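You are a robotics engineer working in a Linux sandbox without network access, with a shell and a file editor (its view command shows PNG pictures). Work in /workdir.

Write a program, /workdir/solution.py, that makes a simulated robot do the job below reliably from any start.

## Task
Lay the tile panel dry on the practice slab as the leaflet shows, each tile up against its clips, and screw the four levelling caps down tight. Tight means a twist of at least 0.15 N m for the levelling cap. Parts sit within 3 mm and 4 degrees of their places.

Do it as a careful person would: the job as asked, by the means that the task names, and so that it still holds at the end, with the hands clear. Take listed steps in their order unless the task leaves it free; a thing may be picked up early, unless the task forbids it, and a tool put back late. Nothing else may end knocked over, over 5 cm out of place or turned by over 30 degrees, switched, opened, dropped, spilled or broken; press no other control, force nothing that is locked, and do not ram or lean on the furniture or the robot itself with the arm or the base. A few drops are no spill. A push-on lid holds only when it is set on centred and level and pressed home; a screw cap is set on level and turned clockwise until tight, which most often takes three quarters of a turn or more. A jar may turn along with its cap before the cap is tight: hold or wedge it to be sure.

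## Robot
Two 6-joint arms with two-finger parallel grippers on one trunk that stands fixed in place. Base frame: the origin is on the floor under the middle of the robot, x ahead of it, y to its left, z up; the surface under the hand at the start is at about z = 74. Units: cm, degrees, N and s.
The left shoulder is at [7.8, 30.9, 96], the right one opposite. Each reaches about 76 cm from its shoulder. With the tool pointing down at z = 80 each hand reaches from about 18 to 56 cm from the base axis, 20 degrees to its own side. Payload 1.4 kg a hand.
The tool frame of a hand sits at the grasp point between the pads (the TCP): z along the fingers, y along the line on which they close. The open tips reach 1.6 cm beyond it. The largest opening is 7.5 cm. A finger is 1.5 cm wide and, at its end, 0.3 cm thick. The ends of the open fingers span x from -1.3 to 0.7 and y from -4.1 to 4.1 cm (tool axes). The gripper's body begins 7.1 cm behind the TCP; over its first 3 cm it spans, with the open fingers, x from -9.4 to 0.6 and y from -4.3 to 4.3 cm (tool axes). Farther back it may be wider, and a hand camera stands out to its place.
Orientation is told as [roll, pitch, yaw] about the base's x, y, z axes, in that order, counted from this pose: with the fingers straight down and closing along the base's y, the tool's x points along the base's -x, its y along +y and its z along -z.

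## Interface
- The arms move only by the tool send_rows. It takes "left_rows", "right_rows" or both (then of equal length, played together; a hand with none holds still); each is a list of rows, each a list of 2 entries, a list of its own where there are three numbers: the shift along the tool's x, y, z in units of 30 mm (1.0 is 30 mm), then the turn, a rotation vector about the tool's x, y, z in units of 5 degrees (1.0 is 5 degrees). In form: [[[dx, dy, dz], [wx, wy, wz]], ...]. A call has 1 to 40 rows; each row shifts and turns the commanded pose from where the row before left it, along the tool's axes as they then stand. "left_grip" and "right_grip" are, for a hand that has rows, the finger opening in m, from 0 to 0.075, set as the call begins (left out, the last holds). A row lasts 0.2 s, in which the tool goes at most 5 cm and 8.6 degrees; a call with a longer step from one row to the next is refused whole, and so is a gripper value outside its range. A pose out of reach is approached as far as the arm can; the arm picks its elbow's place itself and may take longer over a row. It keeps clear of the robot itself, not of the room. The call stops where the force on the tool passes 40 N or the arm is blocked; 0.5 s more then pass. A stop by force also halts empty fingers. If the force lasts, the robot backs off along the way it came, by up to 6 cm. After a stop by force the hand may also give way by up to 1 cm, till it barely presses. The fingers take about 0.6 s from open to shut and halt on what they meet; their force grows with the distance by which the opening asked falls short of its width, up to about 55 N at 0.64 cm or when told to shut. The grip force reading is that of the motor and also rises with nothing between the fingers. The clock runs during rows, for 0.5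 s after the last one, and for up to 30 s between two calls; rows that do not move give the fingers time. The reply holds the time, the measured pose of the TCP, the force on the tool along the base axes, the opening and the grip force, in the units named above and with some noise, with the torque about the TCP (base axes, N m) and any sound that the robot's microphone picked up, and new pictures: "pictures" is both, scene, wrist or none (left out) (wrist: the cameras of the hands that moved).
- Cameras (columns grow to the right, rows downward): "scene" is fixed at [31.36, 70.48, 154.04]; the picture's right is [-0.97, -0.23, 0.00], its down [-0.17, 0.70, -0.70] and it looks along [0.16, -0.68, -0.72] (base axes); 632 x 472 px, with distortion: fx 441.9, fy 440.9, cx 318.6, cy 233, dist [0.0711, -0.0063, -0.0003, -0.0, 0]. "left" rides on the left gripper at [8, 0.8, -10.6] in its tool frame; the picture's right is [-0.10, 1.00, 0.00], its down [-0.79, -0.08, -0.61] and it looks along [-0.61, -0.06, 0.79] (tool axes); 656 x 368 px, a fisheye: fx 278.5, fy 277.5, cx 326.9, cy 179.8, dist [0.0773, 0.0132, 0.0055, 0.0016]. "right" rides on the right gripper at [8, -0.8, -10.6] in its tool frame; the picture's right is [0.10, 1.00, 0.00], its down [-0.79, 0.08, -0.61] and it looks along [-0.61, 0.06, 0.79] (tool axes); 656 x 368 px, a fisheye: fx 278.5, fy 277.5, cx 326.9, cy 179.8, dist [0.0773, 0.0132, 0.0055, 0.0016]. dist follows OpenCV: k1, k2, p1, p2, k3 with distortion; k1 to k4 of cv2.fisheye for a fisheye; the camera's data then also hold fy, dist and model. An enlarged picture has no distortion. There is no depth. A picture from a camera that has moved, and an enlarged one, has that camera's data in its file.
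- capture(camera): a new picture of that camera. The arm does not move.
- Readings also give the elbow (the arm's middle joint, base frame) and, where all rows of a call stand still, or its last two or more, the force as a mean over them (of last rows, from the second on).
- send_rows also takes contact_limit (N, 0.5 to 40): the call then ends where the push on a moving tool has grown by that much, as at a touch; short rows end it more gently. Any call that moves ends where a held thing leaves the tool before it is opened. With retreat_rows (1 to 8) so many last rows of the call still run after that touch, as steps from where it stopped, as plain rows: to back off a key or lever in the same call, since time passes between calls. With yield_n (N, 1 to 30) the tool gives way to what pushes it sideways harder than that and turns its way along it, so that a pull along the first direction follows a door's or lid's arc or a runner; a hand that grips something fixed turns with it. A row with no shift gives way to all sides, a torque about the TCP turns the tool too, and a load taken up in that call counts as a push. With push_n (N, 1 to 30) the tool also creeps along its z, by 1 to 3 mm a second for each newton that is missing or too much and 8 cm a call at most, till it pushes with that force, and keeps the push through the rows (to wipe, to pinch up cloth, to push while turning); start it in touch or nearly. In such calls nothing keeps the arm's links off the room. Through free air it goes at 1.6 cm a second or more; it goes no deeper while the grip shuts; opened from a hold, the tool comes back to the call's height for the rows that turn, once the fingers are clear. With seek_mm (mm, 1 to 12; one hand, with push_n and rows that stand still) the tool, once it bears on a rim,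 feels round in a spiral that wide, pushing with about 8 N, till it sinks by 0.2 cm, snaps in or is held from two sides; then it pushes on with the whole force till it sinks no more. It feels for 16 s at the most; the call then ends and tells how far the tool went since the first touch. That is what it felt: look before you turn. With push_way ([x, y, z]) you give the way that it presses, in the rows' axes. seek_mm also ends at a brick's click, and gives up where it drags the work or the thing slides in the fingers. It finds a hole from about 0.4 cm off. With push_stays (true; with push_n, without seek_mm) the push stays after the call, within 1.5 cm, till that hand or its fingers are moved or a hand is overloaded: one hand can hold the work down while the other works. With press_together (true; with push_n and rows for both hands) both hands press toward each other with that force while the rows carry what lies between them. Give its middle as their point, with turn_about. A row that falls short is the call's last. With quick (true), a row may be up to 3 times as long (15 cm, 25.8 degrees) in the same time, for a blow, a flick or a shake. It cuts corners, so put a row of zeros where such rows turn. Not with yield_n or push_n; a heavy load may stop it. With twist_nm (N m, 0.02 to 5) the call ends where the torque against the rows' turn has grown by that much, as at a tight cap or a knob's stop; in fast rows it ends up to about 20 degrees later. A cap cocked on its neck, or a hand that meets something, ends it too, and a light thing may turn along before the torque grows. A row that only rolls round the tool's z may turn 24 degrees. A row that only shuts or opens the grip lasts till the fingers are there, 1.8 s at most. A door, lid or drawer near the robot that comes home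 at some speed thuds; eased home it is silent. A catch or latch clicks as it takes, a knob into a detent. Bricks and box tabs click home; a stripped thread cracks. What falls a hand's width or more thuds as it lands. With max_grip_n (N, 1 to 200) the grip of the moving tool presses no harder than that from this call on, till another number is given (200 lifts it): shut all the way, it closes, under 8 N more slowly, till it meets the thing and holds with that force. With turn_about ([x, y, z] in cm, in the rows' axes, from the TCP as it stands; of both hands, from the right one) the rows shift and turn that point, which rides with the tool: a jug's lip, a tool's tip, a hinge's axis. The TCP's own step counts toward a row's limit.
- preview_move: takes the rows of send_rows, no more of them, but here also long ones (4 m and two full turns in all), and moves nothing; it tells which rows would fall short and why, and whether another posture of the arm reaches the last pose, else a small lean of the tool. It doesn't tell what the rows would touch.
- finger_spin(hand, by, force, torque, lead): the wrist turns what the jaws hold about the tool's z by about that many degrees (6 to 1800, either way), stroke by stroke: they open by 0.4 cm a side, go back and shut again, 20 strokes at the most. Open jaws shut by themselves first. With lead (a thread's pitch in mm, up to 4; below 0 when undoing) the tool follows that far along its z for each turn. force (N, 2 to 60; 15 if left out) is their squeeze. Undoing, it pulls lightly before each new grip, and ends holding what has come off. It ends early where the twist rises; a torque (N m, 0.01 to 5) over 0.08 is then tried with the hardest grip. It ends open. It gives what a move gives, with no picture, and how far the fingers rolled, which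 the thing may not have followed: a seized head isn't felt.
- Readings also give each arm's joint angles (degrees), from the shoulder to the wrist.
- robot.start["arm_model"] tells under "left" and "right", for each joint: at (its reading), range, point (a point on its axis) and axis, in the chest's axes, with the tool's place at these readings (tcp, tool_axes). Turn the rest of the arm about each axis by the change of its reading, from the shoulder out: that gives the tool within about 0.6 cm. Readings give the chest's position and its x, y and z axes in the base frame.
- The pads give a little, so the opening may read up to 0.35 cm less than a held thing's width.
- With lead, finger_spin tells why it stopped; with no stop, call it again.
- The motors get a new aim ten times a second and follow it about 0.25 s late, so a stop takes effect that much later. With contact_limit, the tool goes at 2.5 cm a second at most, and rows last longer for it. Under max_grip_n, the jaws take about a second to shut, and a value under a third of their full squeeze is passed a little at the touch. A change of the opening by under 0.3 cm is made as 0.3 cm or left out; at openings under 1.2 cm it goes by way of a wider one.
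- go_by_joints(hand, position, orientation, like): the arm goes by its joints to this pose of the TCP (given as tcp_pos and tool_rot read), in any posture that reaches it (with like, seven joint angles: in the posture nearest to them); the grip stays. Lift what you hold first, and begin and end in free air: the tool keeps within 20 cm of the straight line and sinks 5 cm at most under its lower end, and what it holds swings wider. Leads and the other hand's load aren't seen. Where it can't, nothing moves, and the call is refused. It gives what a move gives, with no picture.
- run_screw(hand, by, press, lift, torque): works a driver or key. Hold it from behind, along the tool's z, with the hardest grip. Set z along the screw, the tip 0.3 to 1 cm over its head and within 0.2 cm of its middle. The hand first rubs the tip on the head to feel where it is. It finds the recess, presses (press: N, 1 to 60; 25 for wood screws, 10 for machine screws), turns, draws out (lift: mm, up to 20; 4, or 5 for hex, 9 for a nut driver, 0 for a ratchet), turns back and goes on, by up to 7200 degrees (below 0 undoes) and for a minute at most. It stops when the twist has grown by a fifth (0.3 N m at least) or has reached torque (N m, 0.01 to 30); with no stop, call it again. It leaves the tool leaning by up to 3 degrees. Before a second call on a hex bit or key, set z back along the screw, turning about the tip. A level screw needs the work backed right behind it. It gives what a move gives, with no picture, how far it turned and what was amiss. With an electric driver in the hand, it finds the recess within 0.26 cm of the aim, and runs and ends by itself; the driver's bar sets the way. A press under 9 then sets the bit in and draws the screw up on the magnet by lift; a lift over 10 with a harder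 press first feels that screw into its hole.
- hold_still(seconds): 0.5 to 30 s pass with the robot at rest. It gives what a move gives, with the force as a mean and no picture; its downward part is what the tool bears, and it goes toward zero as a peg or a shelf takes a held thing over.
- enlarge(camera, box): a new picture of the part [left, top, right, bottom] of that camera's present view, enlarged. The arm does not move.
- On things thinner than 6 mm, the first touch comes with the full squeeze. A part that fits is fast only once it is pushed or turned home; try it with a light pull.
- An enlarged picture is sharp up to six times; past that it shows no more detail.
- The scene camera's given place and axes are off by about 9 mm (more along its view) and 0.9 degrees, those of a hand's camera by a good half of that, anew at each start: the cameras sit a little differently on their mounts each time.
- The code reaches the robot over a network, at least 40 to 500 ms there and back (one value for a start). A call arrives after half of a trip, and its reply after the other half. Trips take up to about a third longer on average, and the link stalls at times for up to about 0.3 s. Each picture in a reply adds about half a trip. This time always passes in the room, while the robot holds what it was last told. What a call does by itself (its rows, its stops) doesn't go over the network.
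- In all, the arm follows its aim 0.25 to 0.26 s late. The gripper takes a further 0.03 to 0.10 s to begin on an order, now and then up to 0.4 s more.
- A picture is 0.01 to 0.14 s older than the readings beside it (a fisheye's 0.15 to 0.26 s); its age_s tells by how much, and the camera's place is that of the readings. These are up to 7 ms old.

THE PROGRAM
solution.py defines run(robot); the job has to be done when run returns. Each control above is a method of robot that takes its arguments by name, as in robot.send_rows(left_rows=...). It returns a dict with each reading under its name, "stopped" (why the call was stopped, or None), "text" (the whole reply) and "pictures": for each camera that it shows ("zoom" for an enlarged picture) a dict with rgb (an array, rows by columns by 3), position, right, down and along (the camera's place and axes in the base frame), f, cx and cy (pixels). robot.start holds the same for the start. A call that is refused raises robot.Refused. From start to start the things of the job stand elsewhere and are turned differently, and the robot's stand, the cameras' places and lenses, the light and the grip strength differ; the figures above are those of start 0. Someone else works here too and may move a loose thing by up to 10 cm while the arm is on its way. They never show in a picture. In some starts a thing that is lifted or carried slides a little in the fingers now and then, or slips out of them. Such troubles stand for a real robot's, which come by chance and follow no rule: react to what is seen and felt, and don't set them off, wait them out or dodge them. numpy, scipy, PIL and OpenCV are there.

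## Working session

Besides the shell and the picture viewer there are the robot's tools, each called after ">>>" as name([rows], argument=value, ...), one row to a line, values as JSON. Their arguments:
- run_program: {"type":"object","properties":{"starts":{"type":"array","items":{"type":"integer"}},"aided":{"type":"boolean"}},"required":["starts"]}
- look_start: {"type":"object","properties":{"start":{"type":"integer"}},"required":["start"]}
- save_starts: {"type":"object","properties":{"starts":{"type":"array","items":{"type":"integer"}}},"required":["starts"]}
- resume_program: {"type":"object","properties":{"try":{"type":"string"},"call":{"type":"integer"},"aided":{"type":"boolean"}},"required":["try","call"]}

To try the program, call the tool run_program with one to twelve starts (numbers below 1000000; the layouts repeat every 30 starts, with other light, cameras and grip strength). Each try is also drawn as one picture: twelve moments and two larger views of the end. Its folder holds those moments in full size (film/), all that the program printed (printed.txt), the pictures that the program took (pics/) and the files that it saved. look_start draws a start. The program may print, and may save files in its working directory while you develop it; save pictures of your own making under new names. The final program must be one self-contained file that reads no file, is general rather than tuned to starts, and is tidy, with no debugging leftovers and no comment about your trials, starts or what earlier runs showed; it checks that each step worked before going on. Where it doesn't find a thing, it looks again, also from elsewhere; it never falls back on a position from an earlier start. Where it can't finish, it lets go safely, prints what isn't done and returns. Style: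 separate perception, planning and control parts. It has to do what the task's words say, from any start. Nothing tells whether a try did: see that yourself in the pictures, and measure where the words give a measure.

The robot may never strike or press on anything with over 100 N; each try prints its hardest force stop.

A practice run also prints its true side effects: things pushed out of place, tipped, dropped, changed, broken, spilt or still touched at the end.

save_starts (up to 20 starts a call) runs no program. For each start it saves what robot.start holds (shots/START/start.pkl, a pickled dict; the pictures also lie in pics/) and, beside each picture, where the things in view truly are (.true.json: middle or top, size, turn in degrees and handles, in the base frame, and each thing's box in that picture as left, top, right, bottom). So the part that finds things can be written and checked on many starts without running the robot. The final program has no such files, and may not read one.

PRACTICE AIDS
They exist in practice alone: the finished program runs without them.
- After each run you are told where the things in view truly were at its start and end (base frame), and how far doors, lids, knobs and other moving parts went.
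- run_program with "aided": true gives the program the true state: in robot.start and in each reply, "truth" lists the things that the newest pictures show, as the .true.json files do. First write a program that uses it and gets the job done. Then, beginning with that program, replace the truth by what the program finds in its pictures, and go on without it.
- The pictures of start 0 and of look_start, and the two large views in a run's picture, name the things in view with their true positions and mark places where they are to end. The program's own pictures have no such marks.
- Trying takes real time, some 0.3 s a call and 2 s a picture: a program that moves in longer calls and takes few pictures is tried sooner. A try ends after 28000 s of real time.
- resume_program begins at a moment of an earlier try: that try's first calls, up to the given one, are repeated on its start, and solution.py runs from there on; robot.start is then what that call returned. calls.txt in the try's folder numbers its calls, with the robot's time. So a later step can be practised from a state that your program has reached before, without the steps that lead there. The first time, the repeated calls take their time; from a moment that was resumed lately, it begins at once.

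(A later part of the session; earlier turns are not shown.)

```bash
cd /workdir; ls runs; head -c 9000 runs/015_start24/printed.txt; tail -5 /tmp/monitor.log
```

```text
003_start2
004_start2
005_start11
005_start15
005_start2
005_start4
006_start15
006_start3
007_start0
007_start1
007_start10
007_start11
007_start2
007_start3
007_start4
007_start5
007_start6
007_start7
007_start8
007_start9
008_start11
008_start2
008_start4
009_start11
009_start2
009_start4
010_start24
011_start2
011_start24
011_start9
012_start0
012_start2
012_start24
013_start24
014_start24
015_start24
variant 0
#5 the cap at x = 3, y = 5: left [11.4 41.1  2.2] yaw-2 t30 r-0 cost 0.2
   at 0 [-0.06  0.09 -0.09 -0.05  0.23  0.05]
   width 2.56 2.6
   #10 grip 0.68 0.64 [ 0.08  0.02 -0.01 -0.33  0.77  0.15] False
   #13 grip 0.77 0.64 [-0.   -0.01  0.03  0.3   0.15 -0.18] True
  #13 put True [2.4 5.5 5.3] yaw-50 t31 r-0 0.0 [0. 0. 0.]
   hover [ 0.24 -0.   -0.08 -0.16  0.23  0.06]
   level 0.7 rise -0.09 [-0.07  0.15 -0.11  0.14  0.6   0.03]
   level -0.2 rise 0.05 [-0.09 -0.02  0.03  0.18  0.59 -0.1 ]
   slide [ 0.   0.  -1.2] miss [-0.21  0.24 -0.26] [0.66 0.7  0.63]
   #18 grip 0.89 0.63 [ 0.02  0.02 -0.   -0.25  0.65  0.14] True
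   seen [-0.08  0.13 -0.05  1.29  0.69  0.14]
   #24 inspect None True 0.96 [-0.08  0.14  1.29 -0.17 -0.55 -4.9 ] sd [0.04 0.05 0.06 0.53 0.43 2.44] False
b[45.0,4.0,76.7]90/0 w[50.6,3.9,76.7]-93/0 g[50.4,14.4,76.7]-89/0 w[44.9,14.4,76.7]-89/0 clip[47.7,9.2,77.5]89/0  cap[47.7,9.2,80.0]-138/0
#28 k0 h1.05 i18 None Mz 0.06 F[ 9.1 -5.3  0. ] w2.56 [ 0.12 -0.06  0.41 -0.51  0.06  0.71]
#31 k1 h0.90 i18 None Mz 0.09 F[ 9.9 -5.5 -0.3] w2.56 [ 0.14 -0.03  0.15 -0.62 -0.06  1.09]
#35 k2 h0.75 i18 None Mz 0.10 F[10.4 -5.4  0.2] w2.55 [ 0.2  -0.14  0.15 -0.53  0.02  1.09]
       b[45.0,4.0,76.7]90/0 w[50.6,3.9,76.7]-93/0 g[50.4,14.4,76.7]-89/0 w[44.9,14.4,76.7]-89/0 clip[47.7,9.2,77.5]88/1  cap[47.7,9.2,79.6]47/1
#39 k3 h0.60 i18 None Mz 0.10 F[ 9.4 -4.5 -1. ] w2.56 [ 0.13 -0.01  0.09 -0.36  0.13  1.07]
#43 k4 h0.45 i18 None Mz 0.12 F[ 9.2 -4.3  0.4] w2.55 [ 0.17 -0.04  0.09 -0.58 -0.25  0.91]
#46 k5 h0.30 i18 None Mz 0.09 F[ 9.7 -4.4  0.1] w2.55 [ 0.15 -0.03  0.11 -0.53  0.03  1.29]
#50 k6 h0.15 i18 None Mz 0.10 F[ 9.4 -5.6  0.4] w2.56 [ 0.11  0.04  0.14 -0.58  0.01  1.21]
       b[45.0,4.0,76.7]90/0 w[50.6,3.9,76.7]-93/0 g[50.4,14.4,76.7]-89/0 w[44.9,14.4,76.7]-89/0 clip[47.7,9.2,77.5]88/0  cap[47.7,9.2,79.0]54/0
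#54 k7 h-0.00 i15 stopped in row 25 (left hand): the torque grew by the amount asked; the commanded pose is now the measured one Mz -0.19 F[-7.7  6.6 -0.3] w2.56 [ 0.04  0.2  -0.05 -0.1  -0.18 -0.27]
#55 aimed Mz 0.04 F[-1.7  1.1 -0.2] w2.56 [ 0.08  0.14 -0.05 -0.15 -0.28  0.24]
       b[45.0,4.0,76.7]90/0 w[50.6,3.9,76.7]-93/0 g[50.3,14.4,76.7]-88/0 w[44.9,14.3,76.7]-89/0 clip[47.7,9.2,77.5]88/0  cap[47.7,9.2,78.9]-95/0
b[45.0,4.0,76.7]90/0 w[50.6,3.9,76.7]-93/0 g[50.3,14.4,76.7]-88/0 w[44.9,14.4,76.7]-89/0 clip[47.7,9.2,77.5]88/0  cap[47.7,9.2,78.9]-95/0
#63 dry Mz 0.08 F[-2.8  1.6  0.6] w3.67 [ 0.2  -0.07  0.17 -0.13  0.03  0.34]
#64 shut Mz 0.08 F[-4.6  2.9  1.9] w2.53 [ 0.08 -0.04  0.15 -0.03  0.28  0.18]
#66 step 6 Mz 0.16 F[-9.9  4.1  1.3] w2.53 [ 0.03 -0.02  0.1  -0.01  0.33  0.52]
#68 step 7 Mz 0.16 F[-7.8  4.2  1.7] w2.53 [ 0.02 -0.01  0.12 -0.02  0.29  0.91]
#70 step 8 Mz 0.17 F[-10.3   4.1   0.7] w2.53 [ 0.03 -0.    0.11  0.01  0.36  0.75]
       b[45.0,4.0,76.7]90/0 w[50.6,3.9,76.7]-93/0 g[50.3,14.4,76.7]-88/0 w[44.9,14.4,76.7]-89/0 clip[47.7,9.2,77.5]87/0  cap[47.7,9.2,78.9]-97/0
#73 step 9 Mz 0.16 F[-5.8  3.3  1.8] w2.53 [ 0.06 -0.02  0.11  0.01  0.37  0.87]
#75 step 10 Mz 0.24 F[-10.2   4.3   1.7] w2.53 [0.04 0.   0.11 0.06 0.5  0.87]
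#77 step 11 Mz 0.24 F[-5.4  3.   1.7] w2.53 [0.03 0.   0.12 0.04 0.45 1.15]
       b[45.0,4.0,76.7]90/0 w[50.6,3.9,76.7]-93/0 g[50.4,14.4,76.7]-88/0 w[44.9,14.4,76.7]-89/0 clip[47.7,9.2,77.5]87/0  cap[47.7,9.2,78.9]-100/0
#80 step 12 Mz 0.26 F[-10.5   4.7   1.6] w2.53 [0.03 0.01 0.11 0.06 0.54 1.15]
#82 step 13 Mz 0.23 F[-6.   1.8  3.1] w2.53 [0.02 0.01 0.12 0.04 0.49 1.48]
#84 step 14 Mz 0.31 F[-7.   1.5  1.4] w2.53 [ 0.09 -0.01  0.14  0.1   0.64  1.51]
       b[45.0,4.0,76.7]90/0 w[50.6,3.9,76.7]-93/0 g[50.4,14.3,76.7]-88/0 w[45.0,14.4,76.7]-90/0 clip[47.7,9.2,77.5]87/0  cap[47.7,9.2,78.9]-103/0
#87 step 16 Mz 0.27 F[-10.4   4.1   1.3] w2.53 [0.01 0.05 0.11 0.08 0.6  1.79]
#89 step 18 Mz 0.33 F[-7.5  2.5  1.2] w2.53 [0.08 0.01 0.12 0.   0.63 1.92]
#91 step 20 Mz 0.36 F[-9.8  4.6  0.1] w2.53 [-0.02  0.02  0.12 -0.    0.62  2.48]
       b[44.9,4.1,76.7]90/0 w[50.6,3.9,76.7]-93/0 g[50.4,14.3,76.7]-89/0 w[45.1,14.5,76.7]-90/0 clip[47.7,9.2,77.5]87/0  cap[47.7,9.2,78.9]-108/0
#94 step 23 Mz 0.42 F[-9.9  4.4  1.2] w2.53 [ 0.04 -0.    0.1  -0.06  0.63  2.52]
#96 step 26 Mz 0.54 F[-10.6   4.1   1.3] w2.53 [ 0.05 -0.01  0.11 -0.07  0.9   3.04]
#98 step 30 Mz 0.61 F[-4.1  2.4  1.7] w2.53 [ 0.06 -0.05  0.12 -0.05  0.92  3.78]
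       b[44.9,4.1,76.7]90/0 w[50.6,3.9,76.7]-93/0 g[50.5,14.3,76.7]-90/0 w[45.1,14.5,76.7]-90/0 clip[47.7,9.2,77.5]86/0  cap[47.7,9.2,78.9]-116/0
#101 step 35 Mz 0.68 F[-10.4   4.6   1.4] w2.53 [ 0.06 -0.03  0.1  -0.02  1.04  4.11]
#103 step 40 Mz 0.74 F[-5.6  2.9  1.4] w2.53 [ 0.1  -0.03  0.12 -0.14  0.91  4.96]
       b[44.9,4.1,76.7]90/0 w[50.6,3.9,76.7]-93/0 g[50.7,14.2,76.7]-91/0 w[45.1,14.5,76.7]-90/0 clip[47.7,9.2,77.5]86/0  cap[47.7,9.2,78.9]-122/0
   #110 inspect None True 0.86 [-0.04 -0.01  0.28 -0.07  0.02  0.08] sd [0.04 0.02 0.11 0.35 0.51 2.41] None
   #113 inspect -80 True 0.81 [ 0.02  0.06  0.37 -0.53 -0.08  0.68] sd [0.01 0.04 0.1  0.58 0.35 4.16] None
   #116 inspect 0 True 0.88 [-0.02  0.05  0.21 -0.31 -0.11  0.91] sd [0.03 0.01 0.05 0.3  0.33 3.97] True
b[45.0,4.0,76.7]91/0 w[50.6,3.9,76.7]-93/0 g[50.6,14.2,76.7]-90/0 w[45.0,14.5,76.7]-89/0 clip[47.7,9.2,77.5]87/0  cap[47.7,9.2,78.9]-121/0
00:08:06 387 4/0.0 3/0.0 110/0.4
00:09:06 387 4/0.0 3/0.0 110/0.4
00:10:06 391 4/0.0 3/0.0 118/0.4
00:11:06 321
00:12:06 323
```

```bash
cd /workdir/dev; cat src/30_vision.py src/40_arm_model.py
```

```text
# =============================================================================
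# Perception: pictures, and fitting the edges of a known shape to them
# =============================================================================

def colour_space(colours):
    red, green, blue = np.moveaxis(np.maximum(colours, 0) + 0.04, -1, 0)
    return np.stack([np.log(red / green), np.log(blue / green), np.log((red + green + blue) / 3)], -1)


def likeness(kind, colours):
    """From 0 to 1, how well the colours suit a kind of thing."""
    features = colour_space(colours)
    apart = np.min([(((features - np.float32(middle)) / np.float32(widths)) ** 2).sum(axis=-1)
                    for middle, widths in kind.colours], axis=0)
    return 1 / (1 + (apart / 6) ** 2)


class View:
    """One picture with its lens; its colours are given against the slab's grey."""

    def __init__(self, picture, grey):
        self.image = cv2.GaussianBlur(np.float32(picture["rgb"] / grey), (0, 0), 0.6)
        self.size = np.array(self.image.shape[1::-1])
        self.focal = np.array([picture["f"], picture.get("fy", picture["f"])])
        self.centre = np.array([picture["cx"], picture["cy"]])
        self.bend = np.asarray(picture["dist"], float) if picture.get("model") == "fisheye" else None

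    def project(self, points):
        """Pixels of points given in the camera's frame."""
        if self.bend is None:
            return points[..., :2] / np.maximum(points[..., 2:], 1e-3) * self.focal + self.centre
        aside = np.hypot(points[..., 0], points[..., 1])
        angle = np.arctan2(aside, points[..., 2])
        bent = angle * np.polyval([*self.bend[::-1], 1.0], angle * angle)
        return points[..., :2] * (bent / np.maximum(aside, 1e-9))[..., None] * self.focal + self.centre

    def rays(self, pixels):
        """Directions, in the camera's frame, in which the pixels look."""
        flat = (np.asarray(pixels, float) - self.centre) / self.focal
        if self.bend is None:
            return unit(np.concatenate([flat, np.ones_like(flat[..., :1])], -1))
        bent = angle = np.linalg.norm(flat, axis=-1, keepdims=True)
        for _ in range(8):
            angle = (angle + bent / np.polyval([*self.bend[::-1], 1.0], angle * angle)) / 2
        return np.concatenate([unit(flat) * np.sin(angle), np.cos(angle)], -1)

    def shows(self, points, border=4):
        pixels = self.project(points)
        inside = ((pixels > border) & (pixels < self.size - 1 - border)).all(axis=-1)
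        return inside & (unit(points)[..., 2] > 0.42)

    def colours(self, pixels):
        """Colours at a grid of pixels."""
        return cv2.remap(self.image, np.float32(pixels), None, cv2.INTER_LINEAR,
                         borderMode=cv2.BORDER_REPLICATE)


@dataclass
class Look:
    """The pictures taken from one place: a wide one first, then enlarged ones."""
    views: list
    eye: np.ndarray
    tool: np.ndarray
    opening: float
    anchored: bool = False

    def in_camera(self, points):
        return apply(inverse(self.eye), points)

    def behind_hand(self, points, margin):
        to_tool = inverse(self.tool)
        hand = hand_shape(round(self.opening, 1))
        return hand.hides(apply(to_tool, self.eye[:3, 3]), apply(to_tool, points), margin)

    def hidden(self, points, others):
        """Which points lie behind the hand or the other parts, or too close to them to tell."""
        result = self.behind_hand(points, 0.12)
        eye = self.eye[:3, 3]
        sight = unit(points - eye)
        for part in others:
            shape, to_part = part.kind.shape, inverse(part.pose)
            centre = apply(part.pose, shape.centre) - eye
            near = centre @ centre - (sight @ centre) ** 2 < (shape.radius + 0.3) ** 2
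            if near.any():
                result[near] |= shape.hides(apply(to_part, eye), apply(to_part, points[near]), 0.1)
        return result

    def sees(self, points):
        return self.views[0].shows(self.in_camera(points)) & ~self.behind_hand(points, 0.2)


def visible_edges(shape, placed, look, others):
    """The edge points of a shape that the camera should see, and which of them are its outline.

    Also gives the share of the outline that nothing else hides."""
    eye = apply(inverse(placed), look.eye[:3, 3])
    sight = unit(eye - shape.points)
    one, other = (sight * shape.one).sum(axis=1), (sight * shape.other).sum(axis=1)
    outline = ((one > 0) != (other > 0)) & ~shape.marked | (shape.owner < 0)
    crease = (np.minimum(one, other) > 0.15) & (((shape.one * shape.other).sum(axis=1) < 0.6) | shape.marked)
    index = np.flatnonzero(outline | crease)
    for i, solid in enumerate(shape.solids if len(shape.solids) > 1 else ()):
        foreign = shape.owner[index] != i
        index = index[~(foreign & solid.crossed(eye, shape.points[index], 0.01))]
        beyond = shape.points[index] - 2 * shape.radius * sight[index]
        outline[index] &= ~((shape.owner[index] != i) & solid.crossed(eye, beyond))
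    whole = max(1, outline[index].sum())
    if others is not None:
        index = index[~look.hidden(apply(placed, shape.points[index]), others)]
    return index, outline[index], whole


class Trace:
    """The edge points of a placed shape in one view, and what the picture holds across them.

    slope tells how many pixels each point moves outward for a twist of the shape; strength tells,
    for each point and each of the offsets, how much it looks like the shape's edge there.
    Points that a sharper view shows are left out. Where a part is sunk in the slab, its outline is the slab's rim.
    """

    def __init__(self, kind, placed, look, view, visible, reach, sharper=()):
        shape, (index, outline, _) = kind.shape, visible
        points = apply(placed, shape.points[index])
        shown = view.shows(look.in_camera(points))
        for other in sharper:
            shown &= ~other.shows(look.in_camera(points))
        self.index, self.outline, points = index[shown], outline[shown], points[shown]
        self.count = len(self.index)
        if self.count == 0:
            return
        sunk = (points[:, 2] < 0) & over_slab(points) & (kind in (TRIM, CLIP))
        points[sunk, 2] = 0.0
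        seen = look.in_camera(points)
        self.pixels = view.project(seen)
        flow = np.stack([view.project(seen + 1e-3 * axis) - self.pixels for axis in look.eye[:3, :3]], -1) / 1e-3
        along = unit(np.einsum("nij,nj->ni", flow, shape.along[self.index] @ placed[:3, :3].T))
        across = np.stack([-along[:, 1], along[:, 0]], 1)
        gain = np.einsum("ni,nij->nj", across, flow)
        outward = (shape.one + shape.other)[self.index] @ placed[:3, :3].T
        sign = np.where((gain * outward).sum(axis=1) < 0, -1.0, 1.0)[:, None]
        self.across, self.gain = across * sign, gain * sign
        free = self.gain - np.outer(self.gain[:, 2] * sunk, UP)
        self.slope = np.concatenate([free, np.radians(np.cross(points - placed[:3, 3], free))], 1)
        self.step = 0.5 if reach <= 4 else 1.0
        self._read(kind, view, along, reach)

    def _read(self, kind, view, along, reach):
        near, far = round(1 / self.step), round(2 / self.step)
        count = math.ceil(reach / self.step) + far
        offsets = np.arange(-count, count + 1) * self.step
        line = self.pixels[:, None] + self.across[:, None] * offsets[:, None]
        profile = sum(view.colours(line + k * along[:, None]) for k in (-1, 0, 1)) / 3
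        self.offsets = offsets[far:-far]
        inner, outer = profile[:, far - near:-far - near], profile[:, far + near:near - far]
        self.contrast = np.linalg.norm(inner - outer, axis=-1)
        relative = self.contrast / (np.linalg.norm(inner + outer, axis=-1) / 2 + 0.25)
        alike = likeness(kind, profile)
        inside, outside = alike[:, :-2 * far], alike[:, 2 * far:]
        if kind.sort == "slab":
            plausible = inside * ((inner - outer).sum(axis=-1) > 0)
        else:
            plausible = np.where(self.outline[:, None], (0.15 + 0.85 * inside) * (1 - 0.7 * outside),
                                 0.5 * np.minimum(inside, outside))
        self.strength = plausible * relative ** 2 / (relative ** 2 + 0.07 ** 2)

    def matches(self, expected, tolerance):
        """For each point the offset and the strength of the best edge near where it is expected."""
        before, at, after = self.contrast[:, :-2], self.contrast[:, 1:-1], self.contrast[:, 2:]
        strength = self.strength[:, 1:-1] * (at >= before) * (at > after)
        nearness = np.exp(-0.5 * ((self.offsets[1:-1] - expected[:, None]) / tolerance) ** 2)
        best = np.arange(self.count), np.argmax(strength * nearness * np.sqrt(at), axis=1)
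        bend = np.minimum(before[best] - 2 * at[best] + after[best], -1e-6)
        between = np.clip(0.5 * (before[best] - after[best]) / bend, -0.5, 0.5)
        return self.offsets[1:-1][best[1]] + between * self.step, strength[best]


@dataclass
class Fit:
    """agreement: the share of the visible outline that the picture bears out;
    seen: the share of the whole outline that is visible."""
    pose: np.ndarray
    spread: np.ndarray
    agreement: float
    seen: float

    def holds(self, agreement=0.6, seen=0.25):
        return self.agreement >= agreement and self.seen >= seen


def search_twist(trace, spread, offset, information, doubt):
    """The twist that brings most edge points onto edges.

    Twists are drawn from the spread; the best of them are pulled in on ever sharper edges."""
    rows = np.arange(0, trace.count, 1 + trace.count // 160)
    slope = trace.slope[rows]
    twists = np.random.default_rng(0).standard_normal((1200, 6)) @ np.linalg.cholesky(spread).T
    twists[0] = 0

    def read(table):
        cells = np.rint((twists @ slope.T - trace.offsets[0]) / trace.step).astype(int) + 1
        return np.pad(table, ((0, 0), (1, 1)))[np.arange(len(rows)), cells.clip(0, table.shape[1] + 1)]

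    def ranked(support):
        penalty = 0.003 * (((twists + offset) @ information) * (twists + offset)).sum(axis=1)
        return twists[np.argsort(penalty - read(support).mean(axis=1))]

    for blur, kept in zip(np.geomspace(max(doubt / 3, 1.2), 0.8, 4), (40, 24, 12, 6)):
        apart = trace.offsets[:, None] - trace.offsets
        bell = np.exp(-0.5 * (apart / blur) ** 2) * trace.step
        mass = trace.strength[rows] @ bell
        pull = trace.strength[rows] @ (bell * apart) / (mass + 1e-3)
        support = np.tanh(mass / 2)
        twists = ranked(support)[:kept]
        for _ in range(3):
            weighted = slope.T * read(support)[:, None] / (4 * blur ** 2)
            push = np.einsum("kin,kn->ki", weighted, read(pull)) * 1.4 - (twists + offset) @ information
            twists = twists + np.linalg.solve(weighted @ slope + information, push[..., None])[..., 0]
    return ranked(support)[0]


def refine_twist(kind, traces, offset, information, tolerance):
    """The twist that fits the nearest edges best, with its spread and the share of edges that bear it out.

    Blur and rounded edges make an outline look a little wider or narrower; that is fitted too."""
    outline = np.concatenate([trace.outline for trace in traces])
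    pixels_per_cm = np.concatenate([np.linalg.norm(trace.gain, axis=1) for trace in traces])
    slope = np.c_[np.concatenate([trace.slope for trace in traces]), outline * np.hypot(0.3, 0.012 * pixels_per_cm)]
    noise = np.hypot(0.35, 0.015 * pixels_per_cm)
    found = [trace.matches(np.zeros(trace.count), tolerance * 1.5) for trace in traces]
    offsets, strength = (np.concatenate(column) for column in zip(*found))
    prior, usual = linalg.block_diag(information, 1.0), np.r_[-offset, kind.growth / 0.33]
    twist = np.r_[np.zeros(6), usual[6]]
    for _ in range(5):
        misfit = (offsets - slope @ twist) / (noise * tolerance)
        weights = strength / (1 + misfit ** 2) ** 2 / noise ** 2 / 3
        total = prior + slope.T @ (slope * weights[:, None])
        twist = np.linalg.solve(total, slope.T @ (weights * offsets) + prior @ usual)
    support = (np.abs(offsets - slope @ twist) < 2.2 * noise) & (strength > 0.12)
    weights = np.where(outline, 1.0, min(0.3, 0.2 * outline.sum() / max(1, (~outline).sum())))
    return twist[:6], np.linalg.inv(total)[:6, :6], float(support @ weights / max(weights.sum(), 1))


def fit_shape(kind, guess, spread, look, others=()):
    """Fits a kind's shape to the pictures, from a guess at its pose with that spread.

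    others are the parts that may hide it; with None, not even the hand can."""
    information, placed = np.linalg.inv(spread), guess

    def traces(views, reach):
        visible = visible_edges(kind.shape, placed, look, others)
        found = [Trace(kind, placed, look, view, visible, reach, views[i + 1:]) for i, view in enumerate(views)]
        return [trace for trace in found if trace.count], visible[2]

    def searched(view, doubted):
        for trace in traces([view], 1)[0]:
            doubt = np.sqrt(np.einsum("ni,ij,nj->n", trace.slope, doubted, trace.slope).mean())
            if doubt > 0.8 and trace.count >= 8:
                trace = traces([view], min(3 * doubt + 2, 40))[0][0]
                return moved(placed, search_twist(trace, doubted, twist_between(guess, placed), information, doubt))
        return placed

    for scale in (1.0, 0.35):
        placed = searched(look.views[0], spread * scale ** 2)
    for views in [look.views[:1]] + [look.views] * (len(look.views) > 1):
        for tolerance in (3.0, 1.8, 1.5):
            found, whole = traces(views, min(4, 2 * tolerance))
            if sum(trace.count for trace in found) < 8:
                return Fit(guess, spread, 0.0, 0.0)
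            twist, narrowed, agreement = refine_twist(kind, found, twist_between(guess, placed), information, tolerance)
            placed = moved(placed, twist)
        if len(views) < len(look.views):
            placed = searched(look.views[-1], np.linalg.inv(information + np.linalg.inv(narrowed) / 6))
    return Fit(placed, narrowed, agreement, sum(trace.outline.sum() for trace in found) / whole)


# =============================================================================
# Perception: where an arm really is, learnt from its pictures of the slab and of its own fingers
# =============================================================================

UPPER_ARM, FOREARM, ELBOW_BEND = 26.4, math.hypot(6.0, 24.5), math.degrees(math.atan2(6.0, 24.5))
SHOULDER_OFFSET, WRIST_LINK, TOOL_OFFSET = 2.0, 7.4, np.array([4.4, 0.0, 16.63])
LOWEST_JOINTS = np.array([-148.0, -88.0, 31.0, -88.0, 2.0, -118.0])
HIGHEST_JOINTS = np.array([173.0, 118.0, 175.0, 88.0, 178.0, 118.0])


class Linkage:
    """An arm's joints as its motors tell them, in the robot's base frame."""

    def __init__(self, side, chest):
        self.side = side
        self.shoulder = np.asarray(chest) + (6.0, 30.0 * side, 0.0)
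        self.flange = np.array([[1, 0, 0], [0, 0, -side], [0, side, 0]], float)

    def chain(self, joints):
        """The points of shoulder, elbow, forearm's end and wrist, and the tool's pose."""
        swing = turn(UP * -self.side * joints[0])
        pitches = np.radians(np.cumsum(joints[1:4]) - (0, ELBOW_BEND, 0))
        links = np.stack([np.sin(pitches), np.zeros(3), np.cos(pitches)], 1) * [[UPPER_ARM], [FOREARM], [WRIST_LINK]]
        points = self.shoulder + np.cumsum(np.vstack([X_AXIS * SHOULDER_OFFSET, links]), axis=0) @ swing.T
        rotation = (swing @ turn(Y_AXIS * sum(joints[1:4])) @ turn(X_AXIS * -self.side * joints[4])
                    @ turn(Y_AXIS * joints[5]) @ self.flange)
        return points, pose(points[3] + rotation @ TOOL_OFFSET, rotation)

    def tool(self, joints):
        return self.chain(joints)[1]

    def joints(self, tools):
        """The joint angles for poses of the tool. Beyond reach the elbow's angle runs out of range."""
        x, y, z = np.moveaxis(tools[..., :3, 3] - tools[..., :3, :3] @ TOOL_OFFSET - self.shoulder, -1, 0)
        swing = np.arctan2(y, x)
        east, north, up = np.moveaxis(tools[..., :3, :3], (-2, -1), (0, 1))
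        outward, sideways = east * np.cos(swing) + north * np.sin(swing), north * np.cos(swing) - east * np.sin(swing)
        roll = np.arccos(np.clip(-self.side * sideways[2], -1, 1))
        pitch = np.arctan2(outward[2], up[2]) % (2 * np.pi)
        across = outward * np.cos(pitch) - up * np.sin(pitch)
        out = np.hypot(x, y) - SHOULDER_OFFSET - WRIST_LINK * np.sin(pitch)
        rise = z - WRIST_LINK * np.cos(pitch)
        cosine = (out * out + rise * rise - UPPER_ARM ** 2 - FOREARM ** 2) / (2 * UPPER_ARM * FOREARM)
        bend = np.arccos(np.clip(cosine, -1, 1))
        lift = np.arctan2(out, rise) - np.arctan2(FOREARM * np.sin(bend), UPPER_ARM + FOREARM * np.cos(bend))
        elbow = bend + math.radians(ELBOW_BEND)
        return np.degrees(np.stack([-self.side * swing, lift, elbow - 2 * np.maximum(0, cosine - 1), pitch - lift - elbow,
                                    roll, self.side * np.arctan2(across[1], across[0])], -1))

    def levers(self, joints):
        """The lever with which the hand's weight turns each joint."""
        points, tool = self.chain(joints)
        weight = points[3] + 7.0 * tool[:3, 2]
        swing = turn(UP * -self.side * joints[0])
        out = (weight - points[:3]) @ swing[:, 0]
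        aside = self.side * (weight - points[3]) @ swing[:, 1]
        return np.array([0.0, out[0] - 40.0, out[1] - 25.0, out[2], aside, 0.0])


class Calibration:
    """A Kalman filter over the errors of one arm: where its readings put the tool in the work frame.

    The state holds the joints' offsets, their play, their sag under the hand's weight, the shift
    and lean of the whole arm, the camera's seat on the hand, and a passing rest in the joints and
    in the tool's position that fades as the arm moves on.
    """

    OFFSET, PLAY, SAG, MOUNT, SEAT = (slice(i, i + 6) for i in range(0, 30, 6))
    REST, JOINT_REST, TOOL_REST = slice(30, 39), slice(30, 36), slice(36, 39)
    REST_SIGMAS = np.array([0.09, 0.02, 0.02, 0.08, 0.04, 0.05, 0.025, 0.025, 0.025])

    def __init__(self, linkage, camera_in_tool):
        self.linkage, self.camera_in_tool = linkage, camera_in_tool
        self.base = pose((0, 0, -SLAB_Z_IN_BASE))
        self.state = np.zeros(39)
        self.state[self.OFFSET] = (0, 0.8, -0.3, 0, 0, 0)
        self.state[self.PLAY] = (0.22, 0.06, 0.02, 0.05, 0.15, 0.13)
        self.state[self.SAG] = (0, 0.004, 0, 0.045, 0.02, 0)
        self.state[self.MOUNT] = (0, 0, -0.4, 0, -0.9, 0)
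        self.spread = np.diag(np.concatenate([
            (2.6, 1.0, 1.0, 2.2, 2.0, 2.5), [0.04] * 6, (1e-4, 0.008, 0.008, 0.02, 0.03, 1e-4),
            (2.5, 2.5, 0.5, 0.3, 0.5, 1e-4), [0.6] * 3, [0.45] * 3, self.REST_SIGMAS]) ** 2)

    def _true_joints(self, joints, slack, state):
        return (joints + state[self.OFFSET] + state[self.JOINT_REST] - state[self.PLAY] * slack
                + state[self.SAG] * self.linkage.levers(joints))

    def _mount(self, state):
        shoulder = pose(self.linkage.shoulder)
        return shifted(self.base @ moved(shoulder, state[self.MOUNT]) @ inverse(shoulder), state[self.TOOL_REST])

    def tool(self, joints, slack, state=None):
        """The tool's pose for these readings; slack tells, from -1 to 1, which way each joint trails."""
        state = self.state if state is None else state
        return self._mount(state) @ self.linkage.tool(self._true_joints(joints, slack, state))

    def camera(self, state=None):
        """The camera's pose in the tool frame."""
        return moved(self.camera_in_tool, (self.state if state is None else state)[self.SEAT])

    def rough_joints(self, tools):
        return self.linkage.joints(inverse(self._mount(self.state)) @ tools) - self.state[self.OFFSET]

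    def joints(self, tool):
        """The readings at which the tool stands at this pose, with each joint amid its play."""
        rough = self.rough_joints(tool)
        return 2 * rough + self.state[self.OFFSET] - self._true_joints(rough, 0.0, self.state)

    @property
    def play(self):
        return np.maximum(self.state[self.PLAY], 0.01)

    def travel(self, change):
        """Lets the passing rest fade after the joints have turned by that much."""
        fade = np.ones(39)
        fade[self.JOINT_REST] = np.exp(-0.05 - np.abs(change) / 1.5)
        fade[self.TOOL_REST] = math.exp(-0.02 - np.abs(change).max() / 20)
        self.state *= fade
        self.spread *= np.outer(fade, fade)
        self.spread[self.REST, self.REST] += np.diag((1 - fade[self.REST] ** 2) * self.REST_SIGMAS ** 2)

    def unsettle(self, factor):
        self.spread[self.REST, self.REST] += np.diag(self.REST_SIGMAS ** 2) * factor

    def learn(self, shows, measure, doubt):
        """Learns from a fit. shows(state) is the pose at which a thing should be seen;
        measure(pose, spread) fits it, or gives None; doubt is the spread of one picture alone."""
        slope, expected = derivative(shows, self.state), shows(self.state)
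        spread = slope @ self.spread @ slope.T + doubt
        fit = measure(expected, spread)
        if fit is None:
            return None
        misfit = twist_between(expected, fit.pose)
        surprise = misfit @ np.linalg.solve(spread, misfit) / 20
        if surprise > 1:
            self.unsettle(surprise)
            spread = slope @ self.spread @ slope.T + doubt * surprise
        gain = self.spread @ slope.T @ np.linalg.inv(spread)
        self.state = self.state + gain @ misfit
        self.state += gain @ (slope @ gain @ misfit - twist_between(expected, shows(self.state)))
        self.spread = self.spread - gain @ (spread - fit.spread) @ gain.T
        return fit
```

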